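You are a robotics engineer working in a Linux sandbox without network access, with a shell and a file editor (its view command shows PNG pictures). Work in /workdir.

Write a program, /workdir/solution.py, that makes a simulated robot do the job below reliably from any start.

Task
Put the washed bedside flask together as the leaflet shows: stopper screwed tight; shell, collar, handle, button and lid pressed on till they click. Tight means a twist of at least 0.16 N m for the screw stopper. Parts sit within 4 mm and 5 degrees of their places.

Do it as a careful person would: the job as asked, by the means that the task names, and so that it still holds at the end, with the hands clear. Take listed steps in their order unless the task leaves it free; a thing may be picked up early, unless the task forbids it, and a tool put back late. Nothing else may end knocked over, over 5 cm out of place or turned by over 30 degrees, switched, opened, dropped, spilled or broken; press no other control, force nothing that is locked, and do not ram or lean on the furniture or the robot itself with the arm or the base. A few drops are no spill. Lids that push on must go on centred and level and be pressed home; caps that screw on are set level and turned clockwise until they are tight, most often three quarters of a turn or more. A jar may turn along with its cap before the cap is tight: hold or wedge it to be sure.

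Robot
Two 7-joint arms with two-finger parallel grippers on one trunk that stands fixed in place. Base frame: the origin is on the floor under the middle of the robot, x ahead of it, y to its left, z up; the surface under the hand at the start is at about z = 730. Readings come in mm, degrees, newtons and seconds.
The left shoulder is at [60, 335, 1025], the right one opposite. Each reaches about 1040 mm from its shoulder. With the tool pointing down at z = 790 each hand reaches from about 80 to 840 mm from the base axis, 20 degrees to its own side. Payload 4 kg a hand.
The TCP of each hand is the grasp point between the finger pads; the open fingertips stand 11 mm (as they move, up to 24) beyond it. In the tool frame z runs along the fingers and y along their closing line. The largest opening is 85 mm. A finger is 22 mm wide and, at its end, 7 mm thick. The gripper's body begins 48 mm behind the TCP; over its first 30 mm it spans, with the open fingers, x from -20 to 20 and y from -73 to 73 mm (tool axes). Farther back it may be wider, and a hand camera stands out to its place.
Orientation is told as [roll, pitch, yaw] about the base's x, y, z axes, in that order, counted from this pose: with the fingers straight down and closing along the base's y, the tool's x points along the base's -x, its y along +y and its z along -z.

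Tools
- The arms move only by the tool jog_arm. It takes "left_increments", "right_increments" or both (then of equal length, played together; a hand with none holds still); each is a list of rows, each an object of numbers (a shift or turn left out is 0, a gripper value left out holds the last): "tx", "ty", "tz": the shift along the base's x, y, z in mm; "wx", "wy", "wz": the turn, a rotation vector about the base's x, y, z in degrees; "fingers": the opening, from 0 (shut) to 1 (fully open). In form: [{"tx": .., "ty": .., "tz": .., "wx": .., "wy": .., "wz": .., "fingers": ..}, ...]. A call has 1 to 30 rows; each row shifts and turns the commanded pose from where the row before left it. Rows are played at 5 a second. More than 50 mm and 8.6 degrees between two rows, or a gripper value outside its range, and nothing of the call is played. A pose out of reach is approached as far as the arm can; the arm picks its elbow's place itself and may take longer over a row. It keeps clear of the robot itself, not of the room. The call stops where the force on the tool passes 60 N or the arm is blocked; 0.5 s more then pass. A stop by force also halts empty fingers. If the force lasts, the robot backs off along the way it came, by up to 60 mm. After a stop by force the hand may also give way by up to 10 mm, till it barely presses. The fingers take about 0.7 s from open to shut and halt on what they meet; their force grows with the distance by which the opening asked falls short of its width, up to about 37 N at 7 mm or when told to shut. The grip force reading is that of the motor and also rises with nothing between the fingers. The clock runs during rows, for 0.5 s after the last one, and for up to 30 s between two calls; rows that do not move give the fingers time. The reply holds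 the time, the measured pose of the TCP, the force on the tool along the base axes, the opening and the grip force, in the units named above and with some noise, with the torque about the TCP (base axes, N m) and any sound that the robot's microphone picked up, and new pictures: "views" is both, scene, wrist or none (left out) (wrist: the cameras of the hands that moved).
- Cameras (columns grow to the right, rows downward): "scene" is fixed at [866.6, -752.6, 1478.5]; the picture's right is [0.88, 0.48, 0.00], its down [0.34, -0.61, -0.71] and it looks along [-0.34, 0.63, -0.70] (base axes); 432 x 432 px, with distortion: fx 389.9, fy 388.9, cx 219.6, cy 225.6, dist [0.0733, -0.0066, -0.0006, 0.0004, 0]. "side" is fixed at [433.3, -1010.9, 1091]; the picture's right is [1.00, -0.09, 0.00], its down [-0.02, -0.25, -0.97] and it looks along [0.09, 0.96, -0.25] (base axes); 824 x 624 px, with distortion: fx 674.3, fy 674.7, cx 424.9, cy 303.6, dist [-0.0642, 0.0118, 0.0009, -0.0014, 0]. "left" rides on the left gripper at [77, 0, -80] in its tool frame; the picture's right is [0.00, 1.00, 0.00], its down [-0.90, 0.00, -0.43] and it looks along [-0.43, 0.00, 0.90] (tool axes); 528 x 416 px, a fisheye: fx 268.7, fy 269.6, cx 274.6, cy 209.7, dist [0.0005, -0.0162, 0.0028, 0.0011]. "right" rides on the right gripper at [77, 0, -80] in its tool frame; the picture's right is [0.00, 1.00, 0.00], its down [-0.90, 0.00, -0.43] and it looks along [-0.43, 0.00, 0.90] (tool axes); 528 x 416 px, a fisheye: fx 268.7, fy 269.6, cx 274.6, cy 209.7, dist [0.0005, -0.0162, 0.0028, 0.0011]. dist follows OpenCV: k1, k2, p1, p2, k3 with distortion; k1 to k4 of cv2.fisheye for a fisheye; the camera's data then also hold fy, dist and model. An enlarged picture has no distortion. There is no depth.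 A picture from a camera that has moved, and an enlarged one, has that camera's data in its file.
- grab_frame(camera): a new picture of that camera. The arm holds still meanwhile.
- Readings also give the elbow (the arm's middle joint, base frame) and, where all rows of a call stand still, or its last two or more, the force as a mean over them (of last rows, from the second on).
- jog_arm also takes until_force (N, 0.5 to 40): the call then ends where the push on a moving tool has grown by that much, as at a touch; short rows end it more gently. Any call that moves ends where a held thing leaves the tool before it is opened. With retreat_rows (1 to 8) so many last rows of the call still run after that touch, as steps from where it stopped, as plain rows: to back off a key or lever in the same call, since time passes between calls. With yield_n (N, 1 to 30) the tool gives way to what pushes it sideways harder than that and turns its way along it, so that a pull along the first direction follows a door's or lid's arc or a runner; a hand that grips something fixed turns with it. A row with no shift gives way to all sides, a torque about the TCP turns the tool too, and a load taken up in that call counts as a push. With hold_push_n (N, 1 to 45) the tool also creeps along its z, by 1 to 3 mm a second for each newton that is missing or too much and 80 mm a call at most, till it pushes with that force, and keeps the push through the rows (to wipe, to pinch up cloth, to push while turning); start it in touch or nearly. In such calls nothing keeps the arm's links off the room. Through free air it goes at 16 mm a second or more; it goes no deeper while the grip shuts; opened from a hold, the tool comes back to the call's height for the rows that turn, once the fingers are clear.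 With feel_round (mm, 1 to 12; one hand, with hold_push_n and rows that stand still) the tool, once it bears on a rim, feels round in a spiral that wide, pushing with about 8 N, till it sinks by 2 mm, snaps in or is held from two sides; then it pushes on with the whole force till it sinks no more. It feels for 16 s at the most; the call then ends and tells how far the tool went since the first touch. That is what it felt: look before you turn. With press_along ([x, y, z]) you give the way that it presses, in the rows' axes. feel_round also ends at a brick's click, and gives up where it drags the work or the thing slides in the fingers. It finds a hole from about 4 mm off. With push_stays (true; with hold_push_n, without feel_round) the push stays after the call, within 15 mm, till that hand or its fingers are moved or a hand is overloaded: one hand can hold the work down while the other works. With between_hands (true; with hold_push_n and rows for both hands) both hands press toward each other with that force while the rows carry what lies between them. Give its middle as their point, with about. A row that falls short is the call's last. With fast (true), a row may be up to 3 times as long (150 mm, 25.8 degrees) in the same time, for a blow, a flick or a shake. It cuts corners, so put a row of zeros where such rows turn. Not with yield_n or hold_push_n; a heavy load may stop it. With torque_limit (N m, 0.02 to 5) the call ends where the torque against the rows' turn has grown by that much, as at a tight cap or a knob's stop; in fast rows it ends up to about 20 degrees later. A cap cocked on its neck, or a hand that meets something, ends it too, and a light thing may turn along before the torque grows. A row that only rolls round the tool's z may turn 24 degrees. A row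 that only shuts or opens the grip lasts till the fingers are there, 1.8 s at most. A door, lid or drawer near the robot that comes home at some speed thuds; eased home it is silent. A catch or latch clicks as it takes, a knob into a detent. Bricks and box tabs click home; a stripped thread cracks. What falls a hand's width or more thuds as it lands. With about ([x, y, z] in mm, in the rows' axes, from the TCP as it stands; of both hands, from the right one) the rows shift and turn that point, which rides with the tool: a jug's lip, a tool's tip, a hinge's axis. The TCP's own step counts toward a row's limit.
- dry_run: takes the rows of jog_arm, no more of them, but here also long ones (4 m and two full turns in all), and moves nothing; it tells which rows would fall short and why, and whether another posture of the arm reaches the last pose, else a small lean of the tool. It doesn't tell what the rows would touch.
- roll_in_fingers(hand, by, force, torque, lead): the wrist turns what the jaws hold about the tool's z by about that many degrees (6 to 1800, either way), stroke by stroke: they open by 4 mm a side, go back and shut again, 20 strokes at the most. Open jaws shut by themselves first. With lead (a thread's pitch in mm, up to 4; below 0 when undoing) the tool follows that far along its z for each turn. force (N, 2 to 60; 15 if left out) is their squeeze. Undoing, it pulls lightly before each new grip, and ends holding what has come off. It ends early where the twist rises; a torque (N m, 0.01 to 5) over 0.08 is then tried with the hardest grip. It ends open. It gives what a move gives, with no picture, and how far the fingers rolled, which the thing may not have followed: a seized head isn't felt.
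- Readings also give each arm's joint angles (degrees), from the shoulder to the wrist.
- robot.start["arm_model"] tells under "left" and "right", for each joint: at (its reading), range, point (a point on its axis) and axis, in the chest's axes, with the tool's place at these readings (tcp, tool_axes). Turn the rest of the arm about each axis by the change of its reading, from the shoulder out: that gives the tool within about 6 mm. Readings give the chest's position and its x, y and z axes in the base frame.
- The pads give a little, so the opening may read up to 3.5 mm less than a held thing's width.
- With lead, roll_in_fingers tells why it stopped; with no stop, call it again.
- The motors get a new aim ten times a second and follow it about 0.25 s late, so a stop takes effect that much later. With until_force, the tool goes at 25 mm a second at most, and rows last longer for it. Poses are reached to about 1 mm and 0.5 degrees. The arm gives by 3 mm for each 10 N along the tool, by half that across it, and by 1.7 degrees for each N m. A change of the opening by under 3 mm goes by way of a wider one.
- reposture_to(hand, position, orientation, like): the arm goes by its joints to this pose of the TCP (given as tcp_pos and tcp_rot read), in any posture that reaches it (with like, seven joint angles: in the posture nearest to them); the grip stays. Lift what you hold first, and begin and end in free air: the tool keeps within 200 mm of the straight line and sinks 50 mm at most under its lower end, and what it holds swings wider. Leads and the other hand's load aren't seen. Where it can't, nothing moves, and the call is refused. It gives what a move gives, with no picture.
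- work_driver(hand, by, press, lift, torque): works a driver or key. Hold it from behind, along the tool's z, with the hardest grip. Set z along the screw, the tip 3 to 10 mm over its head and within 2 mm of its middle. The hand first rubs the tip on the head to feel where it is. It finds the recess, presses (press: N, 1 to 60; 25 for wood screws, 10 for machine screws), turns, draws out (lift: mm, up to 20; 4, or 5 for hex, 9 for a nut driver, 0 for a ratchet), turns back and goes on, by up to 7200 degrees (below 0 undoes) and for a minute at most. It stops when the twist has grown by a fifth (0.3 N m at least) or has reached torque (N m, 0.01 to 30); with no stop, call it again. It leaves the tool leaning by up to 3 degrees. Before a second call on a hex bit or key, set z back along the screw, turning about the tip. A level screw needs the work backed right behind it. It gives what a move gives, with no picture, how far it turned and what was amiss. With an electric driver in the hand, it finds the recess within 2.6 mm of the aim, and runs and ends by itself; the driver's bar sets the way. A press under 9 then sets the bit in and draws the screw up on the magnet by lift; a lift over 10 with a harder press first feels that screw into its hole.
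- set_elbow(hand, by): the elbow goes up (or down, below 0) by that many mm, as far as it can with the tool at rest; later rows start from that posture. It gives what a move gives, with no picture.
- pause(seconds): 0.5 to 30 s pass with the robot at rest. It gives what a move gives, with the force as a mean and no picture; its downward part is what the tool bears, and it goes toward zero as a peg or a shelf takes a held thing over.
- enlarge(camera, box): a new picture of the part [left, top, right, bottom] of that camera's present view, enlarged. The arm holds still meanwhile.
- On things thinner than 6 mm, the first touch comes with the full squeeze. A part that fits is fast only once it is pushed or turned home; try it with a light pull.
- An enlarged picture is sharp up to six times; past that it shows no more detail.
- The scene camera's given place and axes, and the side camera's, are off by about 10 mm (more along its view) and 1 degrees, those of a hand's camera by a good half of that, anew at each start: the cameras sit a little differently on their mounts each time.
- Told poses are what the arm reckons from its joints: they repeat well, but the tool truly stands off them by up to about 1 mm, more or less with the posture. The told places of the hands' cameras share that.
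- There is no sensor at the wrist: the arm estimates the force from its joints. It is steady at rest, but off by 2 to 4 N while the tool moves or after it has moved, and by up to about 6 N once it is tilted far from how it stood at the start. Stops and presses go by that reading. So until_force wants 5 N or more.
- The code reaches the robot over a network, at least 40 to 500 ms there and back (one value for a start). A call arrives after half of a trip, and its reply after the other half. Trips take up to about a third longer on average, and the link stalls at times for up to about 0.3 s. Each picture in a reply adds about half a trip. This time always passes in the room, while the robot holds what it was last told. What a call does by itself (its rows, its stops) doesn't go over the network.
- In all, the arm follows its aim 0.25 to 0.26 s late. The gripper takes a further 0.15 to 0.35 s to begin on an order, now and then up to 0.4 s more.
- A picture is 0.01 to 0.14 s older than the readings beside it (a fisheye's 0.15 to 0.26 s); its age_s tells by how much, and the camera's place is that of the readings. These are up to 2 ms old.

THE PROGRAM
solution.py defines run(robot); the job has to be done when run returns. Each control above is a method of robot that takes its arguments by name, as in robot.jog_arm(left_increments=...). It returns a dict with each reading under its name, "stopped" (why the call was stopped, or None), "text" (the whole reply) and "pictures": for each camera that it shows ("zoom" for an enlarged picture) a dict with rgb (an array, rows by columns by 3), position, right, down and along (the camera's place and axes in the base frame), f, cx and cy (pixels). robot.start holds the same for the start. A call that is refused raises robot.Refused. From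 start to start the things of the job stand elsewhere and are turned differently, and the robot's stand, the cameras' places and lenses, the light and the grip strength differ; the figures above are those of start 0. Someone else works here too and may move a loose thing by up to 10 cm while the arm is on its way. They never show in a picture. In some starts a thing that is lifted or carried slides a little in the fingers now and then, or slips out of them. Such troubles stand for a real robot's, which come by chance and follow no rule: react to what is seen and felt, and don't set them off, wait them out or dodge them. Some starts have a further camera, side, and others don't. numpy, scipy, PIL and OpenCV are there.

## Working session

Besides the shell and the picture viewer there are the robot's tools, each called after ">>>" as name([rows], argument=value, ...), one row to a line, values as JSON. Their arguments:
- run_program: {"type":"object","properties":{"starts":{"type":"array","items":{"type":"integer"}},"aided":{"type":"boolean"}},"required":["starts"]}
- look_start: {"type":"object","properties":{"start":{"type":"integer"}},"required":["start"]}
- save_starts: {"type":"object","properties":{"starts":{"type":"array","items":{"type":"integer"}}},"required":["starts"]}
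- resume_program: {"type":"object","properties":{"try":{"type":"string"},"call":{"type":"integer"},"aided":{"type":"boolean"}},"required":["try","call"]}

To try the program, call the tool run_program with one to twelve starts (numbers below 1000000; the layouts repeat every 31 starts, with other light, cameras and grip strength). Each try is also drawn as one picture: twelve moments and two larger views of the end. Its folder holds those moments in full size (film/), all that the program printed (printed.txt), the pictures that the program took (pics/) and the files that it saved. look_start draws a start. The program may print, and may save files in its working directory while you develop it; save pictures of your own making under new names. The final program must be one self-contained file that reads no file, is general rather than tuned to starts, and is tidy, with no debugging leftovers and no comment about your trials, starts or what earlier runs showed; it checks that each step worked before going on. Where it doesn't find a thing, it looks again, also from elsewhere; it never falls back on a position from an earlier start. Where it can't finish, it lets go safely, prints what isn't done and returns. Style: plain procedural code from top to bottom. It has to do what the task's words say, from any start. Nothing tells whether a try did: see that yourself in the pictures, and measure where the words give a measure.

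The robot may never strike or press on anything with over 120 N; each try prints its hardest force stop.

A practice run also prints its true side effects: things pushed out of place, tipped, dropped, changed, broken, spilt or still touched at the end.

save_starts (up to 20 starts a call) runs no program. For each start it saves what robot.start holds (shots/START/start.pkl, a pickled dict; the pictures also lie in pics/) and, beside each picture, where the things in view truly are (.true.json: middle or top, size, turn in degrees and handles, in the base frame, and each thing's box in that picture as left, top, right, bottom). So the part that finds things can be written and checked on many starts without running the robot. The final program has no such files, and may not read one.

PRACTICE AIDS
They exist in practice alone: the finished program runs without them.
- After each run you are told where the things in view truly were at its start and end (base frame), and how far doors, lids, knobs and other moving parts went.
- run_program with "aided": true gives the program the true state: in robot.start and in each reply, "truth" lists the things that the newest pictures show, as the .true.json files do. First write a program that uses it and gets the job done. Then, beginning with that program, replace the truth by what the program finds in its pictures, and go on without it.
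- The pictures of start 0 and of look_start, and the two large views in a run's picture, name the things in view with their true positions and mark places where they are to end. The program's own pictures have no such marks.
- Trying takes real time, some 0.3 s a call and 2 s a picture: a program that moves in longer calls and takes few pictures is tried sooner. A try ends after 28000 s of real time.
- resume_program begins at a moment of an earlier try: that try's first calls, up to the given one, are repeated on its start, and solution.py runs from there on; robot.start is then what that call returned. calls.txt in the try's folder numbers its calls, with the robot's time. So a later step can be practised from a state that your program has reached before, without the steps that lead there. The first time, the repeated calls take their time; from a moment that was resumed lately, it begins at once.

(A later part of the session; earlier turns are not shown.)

>>> run_program(starts=[181,182,183,184,185,186,187,188,189,190])

```text
start 181: the program ran to its end; ended at 902 s after 507 calls; force stops 0; side effects: none; picture: runs/045_start181/film.png
truly, at the start (base frame, mm): flask foot middle [615.0, -62.0, 741.0], turned -53.0 degrees; rubber cushion middle [647.0, -227.0, 742.0], turned 112.0 degrees; glass liner middle [451.0, 48.0, 811.0], turned -170.0 degrees; cork spacer middle [589.0, 82.0, 740.0], turned 147.0 degrees; neck seal middle [512.0, -36.0, 737.0], turned -14.0 degrees; tea strainer middle [710.0, -343.0, 764.0], turned 72.0 degrees; steel shell middle [388.0, -44.0, 805.0], turned 152.0 degrees; spout collar middle [851.0, -140.0, 762.0], turned -108.0 degrees; flask handle middle [737.0, -61.0, 788.0], turned -24.0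 degrees; screw stopper middle [715.0, -121.0, 747.0], turned 45.0 degrees; pour button middle [758.0, -264.0, 741.0], turned 113.0 degrees; steel lid middle [776.0, -413.0, 753.0], turned 176.0 degrees; leaflet middle [835.0, 214.0, 863.0], turned -38.0 degrees
truly, at the end (base frame, mm): flask foot middle [506.0, -143.0, 741.0], turned -54.0 degrees; rubber cushion middle [506.0, -143.0, 754.0], turned 127.0 degrees; glass liner middle [506.0, -143.0, 847.0], turned 174.0 degrees; cork spacer middle [506.0, -143.0, 897.0], turned 131.0 degrees; neck seal middle [506.0, -143.0, 925.0], turned -27.0 degrees; tea strainer middle [506.0, -143.0, 922.0], turned 100.0 degrees; steel shell middle [506.0, -143.0, 817.0], turned 137.0 degrees; spout collar middle [506.0, -147.0, 914.0], turned -93.0 degrees; flask handle middle [502.0, -206.0, 865.0], turned -93.0 degrees; screw stopper middle [506.0, -143.0, 955.0], turned -134.0 degrees; pour button middle [506.0, -143.0, 973.0], turned 128.0 degrees; steel lid middle [506.0, -143.0, 970.0], turned -132.0 degrees; door lever middle [644.0, 660.0, 1021.0], turned to -0.0 degrees (shut 0.0, open 40.0); door middle [440.0, 864.0, 999.0], turned to 0.0 degrees (shut 0.0, open 100.0)
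truly, parts that move: room light switch rocker turns from -7 (shut) to 7 (open) degrees: 7 at the start, 7 to 7 on the way, 7 at the end; door lever turns from 0 (shut) to 40 (open) degrees: -0 at the start, -0 to -0 on the way, -0 at the end; door turns from 0 (shut) to 100 (open) degrees: 0 at the start, 0 to 0 on the way, 0 at the end
handle: it has slid in the fingers
handle: it has slid in the fingers
lid: it has slipped out of the fingers
lid: it is not where it was
The flask is put together.

start 182: the program ran to its end; ended at 691 s after 339 calls; force stops 0; side effects: none; picture: runs/045_start182/film.png
truly, at the start (base frame, mm): flask foot middle [380.0, 50.0, 741.0], turned -136.0 degrees; rubber cushion middle [448.0, 165.0, 742.0], turned 84.0 degrees; glass liner middle [597.0, 31.0, 811.0], turned -125.0 degrees; cork spacer middle [690.0, 78.0, 740.0], turned 134.0 degrees; neck seal middle [312.0, 134.0, 737.0], turned 70.0 degrees; tea strainer middle [508.0, -3.0, 764.0], turned 103.0 degrees; steel shell middle [589.0, 207.0, 805.0], turned 44.0 degrees; spout collar middle [919.0, -55.0, 762.0], turned 129.0 degrees; flask handle middle [738.0, -10.0, 788.0], turned -114.0 degrees; screw stopper middle [696.0, -71.0, 747.0], turned -16.0 degrees; pour button middle [742.0, -181.0, 741.0], turned 140.0 degrees; steel lid middle [804.0, -212.0, 753.0], turned 47.0 degrees; leaflet middle [810.0, 285.0, 863.0], turned -48.0 degrees
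truly, at the end (base frame, mm): flask foot middle [378.0, 50.0, 741.0], turned -137.0 degrees; rubber cushion middle [378.0, 50.0, 754.0], turned 78.0 degrees; glass liner middle [377.0, 50.0, 847.0], turned -136.0 degrees; cork spacer middle [377.0, 50.0, 897.0], turned 118.0 degrees; neck seal middle [377.0, 50.0, 925.0], turned 53.0 degrees; tea strainer middle [378.0, 50.0, 922.0], turned 117.0 degrees; steel shell middle [378.0, 50.0, 817.0], turned 12.0 degrees; spout collar middle [378.0, 47.0, 914.0], turned -91.0 degrees; flask handle middle [377.0, -13.0, 865.0], turned -90.0 degrees; screw stopper middle [378.0, 50.0, 955.0], turned -166.0 degrees; pour button middle [378.0, 50.0, 973.0], turned -174.0 degrees; steel lid middle [378.0, 50.0, 970.0], turned 92.0 degrees; door lever middle [609.0, 766.0, 1021.0], turned to -0.0 degrees (shut 0.0, open 40.0); room light switch rocker middle [838.0, 485.0, 1243.0], turned to 7.0 degrees (shut -7.0, open 7.0)
truly, parts that move: room light switch rocker turns from -7 (shut) to 7 (open) degrees: 7 at the start, 7 to 7 on the way, 7 at the end; door lever turns from 0 (shut) to 40 (open) degrees: -0 at the start, -0 to -0 on the way, -0 at the end
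cushion: it has slid in the fingers
The flask is put together.

start 183: the program ran to its end; ended at 1049 s after 393 calls; force stops 0; side effects: none; picture: runs/045_start183/film.png
truly, at the start (base frame, mm): flask foot middle [528.0, -158.0, 741.0], turned 128.0 degrees; rubber cushion middle [416.0, 55.0, 742.0], turned 138.0 degrees; glass liner middle [545.0, 21.0, 811.0], turned -169.0 degrees; cork spacer middle [654.0, -77.0, 740.0], turned -48.0 degrees; neck seal middle [380.0, -7.0, 737.0], turned -111.0 degrees; tea strainer middle [727.0, -427.0, 764.0], turned -104.0 degrees; steel shell middle [579.0, 204.0, 805.0], turned 173.0 degrees; spout collar middle [790.0, -171.0, 762.0], turned 127.0 degrees; flask handle middle [884.0, -369.0, 788.0], turned -10.0 degrees; screw stopper middle [614.0, -221.0, 747.0], turned -127.0 degrees; pour button middle [420.0, -73.0, 741.0], turned 72.0 degrees; steel lid middle [668.0, -288.0, 753.0], turned 123.0 degrees; shower gel bottle middle [856.0, -488.0, 794.0], turned -42.0 degrees; room light switch rocker middle [838.0, 343.0, 1243.0], turned to 7.0 degrees (shut -7.0, open 7.0)
truly, at the end (base frame, mm): flask foot middle [530.0, -160.0, 741.0], turned 127.0 degrees; rubber cushion middle [529.0, -160.0, 754.0], turned 106.0 degrees; glass liner middle [530.0, -161.0, 847.0], turned 175.0 degrees; cork spacer middle [530.0, -160.0, 897.0], turned -50.0 degrees; neck seal middle [530.0, -161.0, 925.0], turned -144.0 degrees; tea strainer middle [530.0, -160.0, 922.0], turned -78.0 degrees; steel shell middle [530.0, -160.0, 817.0], turned 124.0 degrees; spout collar middle [528.0, -163.0, 914.0], turned -121.0 degrees; flask handle middle [497.0, -214.0, 865.0], turned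 -121.0 degrees; screw stopper middle [530.0, -160.0, 955.0], turned 66.0 degrees; pour button middle [530.0, -160.0, 973.0], turned 57.0 degrees; steel lid middle [530.0, -160.0, 970.0], turned 138.0 degrees; door lever middle [609.0, 625.0, 1021.0], turned to -0.0 degrees (shut 0.0, open 40.0); door middle [404.0, 829.0, 999.0], turned to 0.0 degrees (shut 0.0, open 100.0); room light switch rocker middle [838.0, 343.0, 1243.0], turned to 7.0 degrees (shut -7.0, open 7.0)
truly, parts that move: room light switch rocker turns from -7 (shut) to 7 (open) degrees: 7 at the start, 7 to 7 on the way, 7 at the end; door lever turns from 0 (shut) to 40 (open) degrees: -0 at the start, -0 to -0 on the way, -0 at the end; door turns from 0 (shut) to 100 (open) degrees: 0 at the start, 0 to 0 on the way, 0 at the end
handle: neither hand can get at it
handle: it has slid in the fingers
The flask is put together.

start 184: the program ran to its end; ended at 671 s after 315 calls; force stops 0; side effects: none; picture: runs/045_start184/film.png
truly, at the start (base frame, mm): flask foot middle [384.0, 3.0, 741.0], turned -153.0 degrees; rubber cushion middle [427.0, 254.0, 742.0], turned 176.0 degrees; glass liner middle [387.0, -184.0, 811.0], turned -94.0 degrees; cork spacer middle [457.0, 170.0, 740.0], turned 158.0 degrees; neck seal middle [547.0, 198.0, 737.0], turned 103.0 degrees; tea strainer middle [352.0, -90.0, 764.0], turned 87.0 degrees; steel shell middle [557.0, 107.0, 805.0], turned -81.0 degrees; spout collar middle [571.0, -255.0, 762.0], turned 96.0 degrees; flask handle middle [503.0, -68.0, 788.0], turned -90.0 degrees; screw stopper middle [626.0, -154.0, 747.0], turned -100.0 degrees; pour button middle [376.0, 196.0, 741.0], turned 91.0 degrees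; steel lid middle [327.0, -335.0, 753.0], turned 50.0 degrees; shampoo bottle middle [490.0, -455.0, 794.0], turned -85.0 degrees; shower gel bottle middle [360.0, -450.0, 794.0], turned -87.0 degrees; leaflet middle [786.0, -46.0, 863.0], turned -92.0 degrees
truly, at the end (base frame, mm): flask foot middle [384.0, 2.0, 741.0], turned -154.0 degrees; rubber cushion middle [383.0, 2.0, 754.0], turned 130.0 degrees; glass liner middle [384.0, 3.0, 847.0], turned -80.0 degrees; cork spacer middle [384.0, 2.0, 897.0], turned 157.0 degrees; neck seal middle [384.0, 2.0, 925.0], turned 72.0 degrees; tea strainer middle [384.0, 2.0, 922.0], turned 106.0 degrees; steel shell middle [384.0, 2.0, 817.0], turned -98.0 degrees; spout collar middle [381.0, 5.0, 914.0], turned 134.0 degrees; flask handle middle [340.0, 47.0, 865.0], turned 134.0 degrees; screw stopper middle [384.0, 2.0, 955.0], turned 110.0 degrees; pour button middle [384.0, 2.0, 973.0], turned 76.0 degrees; steel lid middle [384.0, 2.0, 970.0], turned 95.0 degrees; shampoo bottle middle [490.0, -455.0, 794.0], turned -85.0 degrees; shower gel bottle middle [360.0, -450.0, 794.0], turned -87.0 degrees; conditioner bottle middle [365.0, -540.0, 794.0], turned -96.0 degrees; drip dish middle [585.0, -515.0, 739.0], turned -88.0 degrees
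The flask is put together.

start 185: the program ran to its end; ended at 777 s after 353 calls; force stops 0; side effects: none; picture: runs/045_start185/film.png
truly, at the start (base frame, mm): flask foot middle [615.0, -27.0, 741.0], turned 65.0 degrees; rubber cushion middle [492.0, 57.0, 742.0], turned 177.0 degrees; glass liner middle [639.0, 141.0, 811.0], turned 175.0 degrees; cork spacer middle [507.0, 170.0, 740.0], turned 72.0 degrees; neck seal middle [554.0, 267.0, 737.0], turned -85.0 degrees; tea strainer middle [728.0, 75.0, 764.0], turned 111.0 degrees; steel shell middle [528.0, 415.0, 805.0], turned 145.0 degrees; spout collar middle [858.0, -30.0, 762.0], turned -53.0 degrees; flask handle middle [426.0, 80.0, 788.0], turned 30.0 degrees; screw stopper middle [693.0, -266.0, 747.0], turned 136.0 degrees; pour button middle [580.0, -162.0, 741.0], turned 134.0 degrees; steel lid middle [695.0, -122.0, 753.0], turned 144.0 degrees; leaflet middle [828.0, 289.0, 863.0], turned -38.0 degrees; shower gel bottle middle [820.0, -311.0, 794.0], turned -42.0 degrees
truly, at the end (base frame, mm): flask foot middle [515.0, -43.0, 741.0], turned 63.0 degrees; rubber cushion middle [515.0, -44.0, 754.0], turned 160.0 degrees; glass liner middle [515.0, -42.0, 847.0], turned 158.0 degrees; cork spacer middle [515.0, -42.0, 897.0], turned 56.0 degrees; neck seal middle [515.0, -42.0, 925.0], turned -119.0 degrees; tea strainer middle [515.0, -43.0, 922.0], turned 90.0 degrees; steel shell middle [515.0, -43.0, 817.0], turned 99.0 degrees; spout collar middle [513.0, -46.0, 914.0], turned -122.0 degrees; flask handle middle [482.0, -97.0, 865.0], turned -120.0 degrees; screw stopper middle [515.0, -43.0, 955.0], turned -15.0 degrees; pour button middle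 [515.0, -43.0, 973.0], turned 149.0 degrees; steel lid middle [515.0, -43.0, 970.0], turned 159.0 degrees; door lever middle [573.0, 801.0, 1021.0], turned to -0.0 degrees (shut 0.0, open 40.0); room light switch rocker middle [803.0, 520.0, 1243.0], turned to 7.0 degrees (shut -7.0, open 7.0)
truly, parts that move: room light switch rocker turns from -7 (shut) to 7 (open) degrees: 7 at the start, 7 to 7 on the way, 7 at the end; door lever turns from 0 (shut) to 40 (open) degrees: -0 at the start, -0 to -0 on the way, -0 at the end
The flask is put together.

start 186: the program ran to its end; ended at 982 s after 442 calls; force stops 0; side effects: none; picture: runs/045_start186/film.png
truly, at the start (base frame, mm): flask foot middle [603.0, 11.0, 741.0], turned -55.0 degrees; rubber cushion middle [767.0, -94.0, 742.0], turned -24.0 degrees; glass liner middle [582.0, 141.0, 811.0], turned -177.0 degrees; cork spacer middle [412.0, -63.0, 740.0], turned 27.0 degrees; neck seal middle [345.0, 14.0, 737.0], turned -108.0 degrees; tea strainer middle [684.0, -331.0, 764.0], turned 74.0 degrees; steel shell middle [451.0, 81.0, 805.0], turned -143.0 degrees; spout collar middle [629.0, -159.0, 762.0], turned -119.0 degrees; flask handle middle [771.0, -329.0, 788.0], turned 112.0 degrees; screw stopper middle [371.0, -139.0, 747.0], turned 52.0 degrees; pour button middle [797.0, -410.0, 741.0], turned -94.0 degrees; steel lid middle [842.0, -189.0, 753.0], turned -145.0 degrees
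truly, at the end (base frame, mm): flask foot middle [534.0, 4.0, 741.0], turned -54.0 degrees; rubber cushion middle [534.0, 4.0, 754.0], turned 50.0 degrees; glass liner middle [535.0, 4.0, 847.0], turned 167.0 degrees; cork spacer middle [535.0, 4.0, 897.0], turned 42.0 degrees; neck seal middle [535.0, 4.0, 925.0], turned -91.0 degrees; tea strainer middle [535.0, 4.0, 922.0], turned 105.0 degrees; steel shell middle [534.0, 4.0, 817.0], turned -159.0 degrees; spout collar middle [533.0, 0.0, 914.0], turned -106.0 degrees; flask handle middle [517.0, -57.0, 865.0], turned -106.0 degrees; screw stopper middle [534.0, 4.0, 955.0], turned -114.0 degrees; pour button middle [534.0, 4.0, 973.0], turned 98.0 degrees; steel lid middle [534.0, 4.0, 970.0], turned -115.0 degrees; door lever middle [609.0, 625.0, 1021.0], turned to -0.0 degrees (shut 0.0, open 40.0); door middle [404.0, 829.0, 999.0], turned to 0.0 degrees (shut 0.0, open 100.0); room light switch rocker middle [838.0, 343.0, 1243.0], turned to 7.0 degrees (shut -7.0, open 7.0)
truly, parts that move: room light switch rocker turns from -7 (shut) to 7 (open) degrees: 7 at the start, 7 to 7 on the way, 7 at the end; door lever turns from 0 (shut) to 40 (open) degrees: -0 at the start, -0 to -0 on the way, -0 at the end; door turns from 0 (shut) to 100 (open) degrees: 0 at the start, 0 to 0 on the way, 0 at the end
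foot: it is not where it was
button: it has slipped out of the fingers
The flask is put together.

start 187: the program ran to its end; ended at 685 s after 311 calls; force stops 0; side effects: none; picture: runs/045_start187/film.png
truly, at the start (base frame, mm): flask foot middle [565.0, 37.0, 741.0], turned -175.0 degrees; rubber cushion middle [601.0, 151.0, 742.0], turned 59.0 degrees; glass liner middle [480.0, -188.0, 811.0], turned 25.0 degrees; cork spacer middle [605.0, -177.0, 740.0], turned 55.0 degrees; neck seal middle [271.0, -4.0, 737.0], turned 100.0 degrees; tea strainer middle [840.0, -101.0, 764.0], turned 37.0 degrees; steel shell middle [376.0, -38.0, 805.0], turned 36.0 degrees; spout collar middle [694.0, -325.0, 762.0], turned 109.0 degrees; flask handle middle [549.0, -107.0, 788.0], turned 46.0 degrees; screw stopper middle [731.0, -192.0, 747.0], turned -24.0 degrees; pour button middle [444.0, 33.0, 741.0], turned -69.0 degrees; steel lid middle [814.0, -390.0, 753.0], turned 68.0 degrees; shower gel bottle middle [856.0, -488.0, 794.0], turned -42.0 degrees; room light switch rocker middle [838.0, 343.0, 1243.0], turned to 7.0 degrees (shut -7.0, open 7.0); leaflet middle [897.0, 74.0, 863.0], turned -53.0 degrees; door lever middle [609.0, 625.0, 1021.0], turned to -0.0 degrees (shut 0.0, open 40.0)
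truly, at the end (base frame, mm): flask foot middle [564.0, 37.0, 741.0], turned -174.0 degrees; rubber cushion middle [564.0, 37.0, 754.0], turned 44.0 degrees; glass liner middle [565.0, 36.0, 847.0], turned 11.0 degrees; cork spacer middle [565.0, 37.0, 897.0], turned 71.0 degrees; neck seal middle [565.0, 36.0, 925.0], turned 85.0 degrees; tea strainer middle [565.0, 37.0, 922.0], turned 54.0 degrees; steel shell middle [564.0, 37.0, 817.0], turned 51.0 degrees; spout collar middle [563.0, 40.0, 914.0], turned 105.0 degrees; flask handle middle [548.0, 98.0, 865.0], turned 104.0 degrees; screw stopper middle [564.0, 37.0, 955.0], turned -175.0 degrees; pour button middle [564.0, 37.0, 973.0], turned -54.0 degrees; steel lid middle [564.0, 37.0, 971.0], turned 108.0 degrees; door lever middle [609.0, 625.0, 1021.0], turned to -0.0 degrees (shut 0.0, open 40.0); door middle [404.0, 829.0, 999.0], turned to 0.0 degrees (shut 0.0, open 100.0); room light switch rocker middle [838.0, 343.0, 1243.0], turned to 7.0 degrees (shut -7.0, open 7.0)
truly, parts that move: room light switch rocker turns from -7 (shut) to 7 (open) degrees: 7 at the start, 7 to 7 on the way, 7 at the end; door lever turns from 0 (shut) to 40 (open) degrees: -0 at the start, -0 to -0 on the way, -0 at the end; door turns from 0 (shut) to 100 (open) degrees: 0 at the start, 0 to 0 on the way, 0 at the end
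collar: it is turned differently
lid: it is not where it was
The flask is put together.

start 188: the program ran to its end; ended at 730 s after 344 calls; force stops 0; side effects: none; picture: runs/045_start188/film.png
truly, at the start (base frame, mm): flask foot middle [672.0, 104.0, 741.0], turned -106.0 degrees; rubber cushion middle [519.0, 279.0, 742.0], turned -172.0 degrees; glass liner middle [629.0, -80.0, 811.0], turned 25.0 degrees; cork spacer middle [518.0, -23.0, 740.0], turned 6.0 degrees; neck seal middle [371.0, 124.0, 737.0], turned 63.0 degrees; tea strainer middle [910.0, 0.0, 764.0], turned -152.0 degrees; steel shell middle [441.0, 186.0, 805.0], turned -126.0 degrees; spout collar middle [773.0, -36.0, 762.0], turned 36.0 degrees; flask handle middle [864.0, -158.0, 788.0], turned -18.0 degrees; screw stopper middle [609.0, -253.0, 747.0], turned 8.0 degrees; pour button middle [596.0, 14.0, 741.0], turned -85.0 degrees; steel lid middle [676.0, -184.0, 753.0], turned 26.0 degrees; leaflet middle [807.0, 282.0, 863.0], turned -41.0 degrees
truly, at the end (base frame, mm): flask foot middle [437.0, 44.0, 741.0], turned -122.0 degrees; rubber cushion middle [438.0, 44.0, 754.0], turned 157.0 degrees; glass liner middle [437.0, 43.0, 847.0], turned 40.0 degrees; cork spacer middle [437.0, 44.0, 897.0], turned 20.0 degrees; neck seal middle [437.0, 44.0, 925.0], turned 46.0 degrees; tea strainer middle [437.0, 44.0, 922.0], turned 145.0 degrees; steel shell middle [437.0, 44.0, 817.0], turned -142.0 degrees; spout collar middle [437.0, 47.0, 914.0], turned 89.0 degrees; flask handle middle [438.0, 107.0, 865.0], turned 89.0 degrees; screw stopper middle [437.0, 44.0, 955.0], turned -143.0 degrees; pour button middle [437.0, 44.0, 973.0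], turned -85.0 degrees; steel lid middle [437.0, 44.0, 970.0], turned 55.0 degrees; door lever middle [609.0, 766.0, 1021.0], turned to -0.0 degrees (shut 0.0, open 40.0); room light switch rocker middle [838.0, 485.0, 1243.0], turned to 7.0 degrees (shut -7.0, open 7.0)
truly, parts that move: room light switch rocker turns from -7 (shut) to 7 (open) degrees: 7 at the start, 7 to 7 on the way, 7 at the end; door lever turns from 0 (shut) to 40 (open) degrees: -0 at the start, -0 to -0 on the way, -0 at the end
The flask is put together.

start 189: the program ran to its end; ended at 680 s after 373 calls; force stops 0; side effects: none; picture: runs/045_start189/film.png
truly, at the start (base frame, mm): flask foot middle [387.0, 52.0, 741.0], turned -85.0 degrees; rubber cushion middle [288.0, 59.0, 742.0], turned 80.0 degrees; glass liner middle [515.0, 297.0, 811.0], turned 74.0 degrees; cork spacer middle [306.0, 170.0, 740.0], turned -133.0 degrees; neck seal middle [294.0, 288.0, 737.0], turned -132.0 degrees; tea strainer middle [285.0, -31.0, 764.0], turned 175.0 degrees; steel shell middle [524.0, 101.0, 805.0], turned -26.0 degrees; spout collar middle [464.0, -85.0, 762.0], turned 70.0 degrees; flask handle middle [396.0, -240.0, 788.0], turned -104.0 degrees; screw stopper middle [337.0, -149.0, 747.0], turned 84.0 degrees; pour button middle [486.0, 198.0, 741.0], turned 156.0 degrees; steel lid middle [257.0, -124.0, 753.0], turned 21.0 degrees; shampoo bottle middle [440.0, -405.0, 794.0], turned -85.0 degrees; shower gel bottle middle [310.0, -400.0, 794.0], turned -87.0 degrees; leaflet middle [717.0, 81.0, 863.0], turned -88.0 degrees; drip dish middle [535.0, -465.0, 739.0], turned -88.0 degrees
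truly, at the end (base frame, mm): flask foot middle [387.0, 51.0, 741.0], turned -87.0 degrees; rubber cushion middle [387.0, 52.0, 754.0], turned 63.0 degrees; glass liner middle [387.0, 51.0, 847.0], turned 43.0 degrees; cork spacer middle [387.0, 51.0, 897.0], turned -149.0 degrees; neck seal middle [388.0, 51.0, 925.0], turned -149.0 degrees; tea strainer middle [387.0, 51.0, 922.0], turned 171.0 degrees; steel shell middle [387.0, 51.0, 817.0], turned -43.0 degrees; spout collar middle [388.0, 48.0, 914.0], turned -77.0 degrees; flask handle middle [401.0, -10.0, 865.0], turned -77.0 degrees; screw stopper middle [387.0, 51.0, 955.0], turned -83.0 degrees; pour button middle [387.0, 51.0, 973.0], turned 156.0 degrees; steel lid middle [387.0, 51.0, 970.0], turned 51.0 degrees; shampoo bottle middle [440.0, -405.0, 794.0], turned -85.0 degrees; conditioner bottle middle [315.0, -490.0, 794.0], turned -96.0 degrees; shower gel bottle middle [310.0, -400.0, 794.0], turned -87.0 degrees; drip dish middle [535.0, -465.0, 739.0], turned -88.0 degrees
truly, parts that move: room light switch rocker turns from -7 (shut) to 7 (open) degrees: 7 at the start, 7 to 7 on the way, 7 at the end
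The flask is put together.

start 190: the program ran to its end; ended at 774 s after 363 calls; force stops 0; side effects: none; picture: runs/045_start190/film.png
truly, at the start (base frame, mm): flask foot middle [598.0, -235.0, 741.0], turned -169.0 degrees; rubber cushion middle [710.0, -48.0, 742.0], turned -168.0 degrees; glass liner middle [467.0, 138.0, 811.0], turned -76.0 degrees; cork spacer middle [588.0, 81.0, 740.0], turned -74.0 degrees; neck seal middle [335.0, 69.0, 737.0], turned 18.0 degrees; tea strainer middle [725.0, -243.0, 764.0], turned 114.0 degrees; steel shell middle [524.0, 233.0, 805.0], turned 69.0 degrees; spout collar middle [870.0, -124.0, 762.0], turned 133.0 degrees; flask handle middle [669.0, 10.0, 788.0], turned -4.0 degrees; screw stopper middle [389.0, 23.0, 747.0], turned -45.0 degrees; pour button middle [620.0, -44.0, 741.0], turned -83.0 degrees; steel lid middle [547.0, -114.0, 753.0], turned 144.0 degrees; leaflet middle [797.0, 199.0, 863.0], turned -48.0 degrees
truly, at the end (base frame, mm): flask foot middle [495.0, -3.0, 741.0], turned -140.0 degrees; rubber cushion middle [495.0, -3.0, 754.0], turned -149.0 degrees; glass liner middle [494.0, -3.0, 847.0], turned -92.0 degrees; cork spacer middle [495.0, -3.0, 897.0], turned -87.0 degrees; neck seal middle [495.0, -3.0, 925.0], turned 2.0 degrees; tea strainer middle [495.0, -3.0, 922.0], turned 147.0 degrees; steel shell middle [495.0, -3.0, 817.0], turned 38.0 degrees; spout collar middle [495.0, 1.0, 914.0], turned 90.0 degrees; flask handle middle [496.0, 60.0, 865.0], turned 89.0 degrees; screw stopper middle [495.0, -3.0, 955.0], turned 117.0 degrees; pour button middle [495.0, -3.0, 973.0], turned -83.0 degrees; steel lid middle [495.0, -3.0, 970.0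], turned 144.0 degrees; door lever middle [609.0, 695.0, 1021.0], turned to -0.0 degrees (shut 0.0, open 40.0); room light switch rocker middle [838.0, 414.0, 1243.0], turned to 7.0 degrees (shut -7.0, open 7.0)
truly, parts that move: room light switch rocker turns from -7 (shut) to 7 (open) degrees: 7 at the start, 7 to 7 on the way, 7 at the end; door lever turns from 0 (shut) to 40 (open) degrees: -0 at the start, -0 to -0 on the way, -0 at the end
cushion: it has slipped out of the fingers
collar: it is turned differently
The flask is put together.
```

```bash
cd /workdir; cmp solution.py solution_045.py
```

```text
(no output)
```

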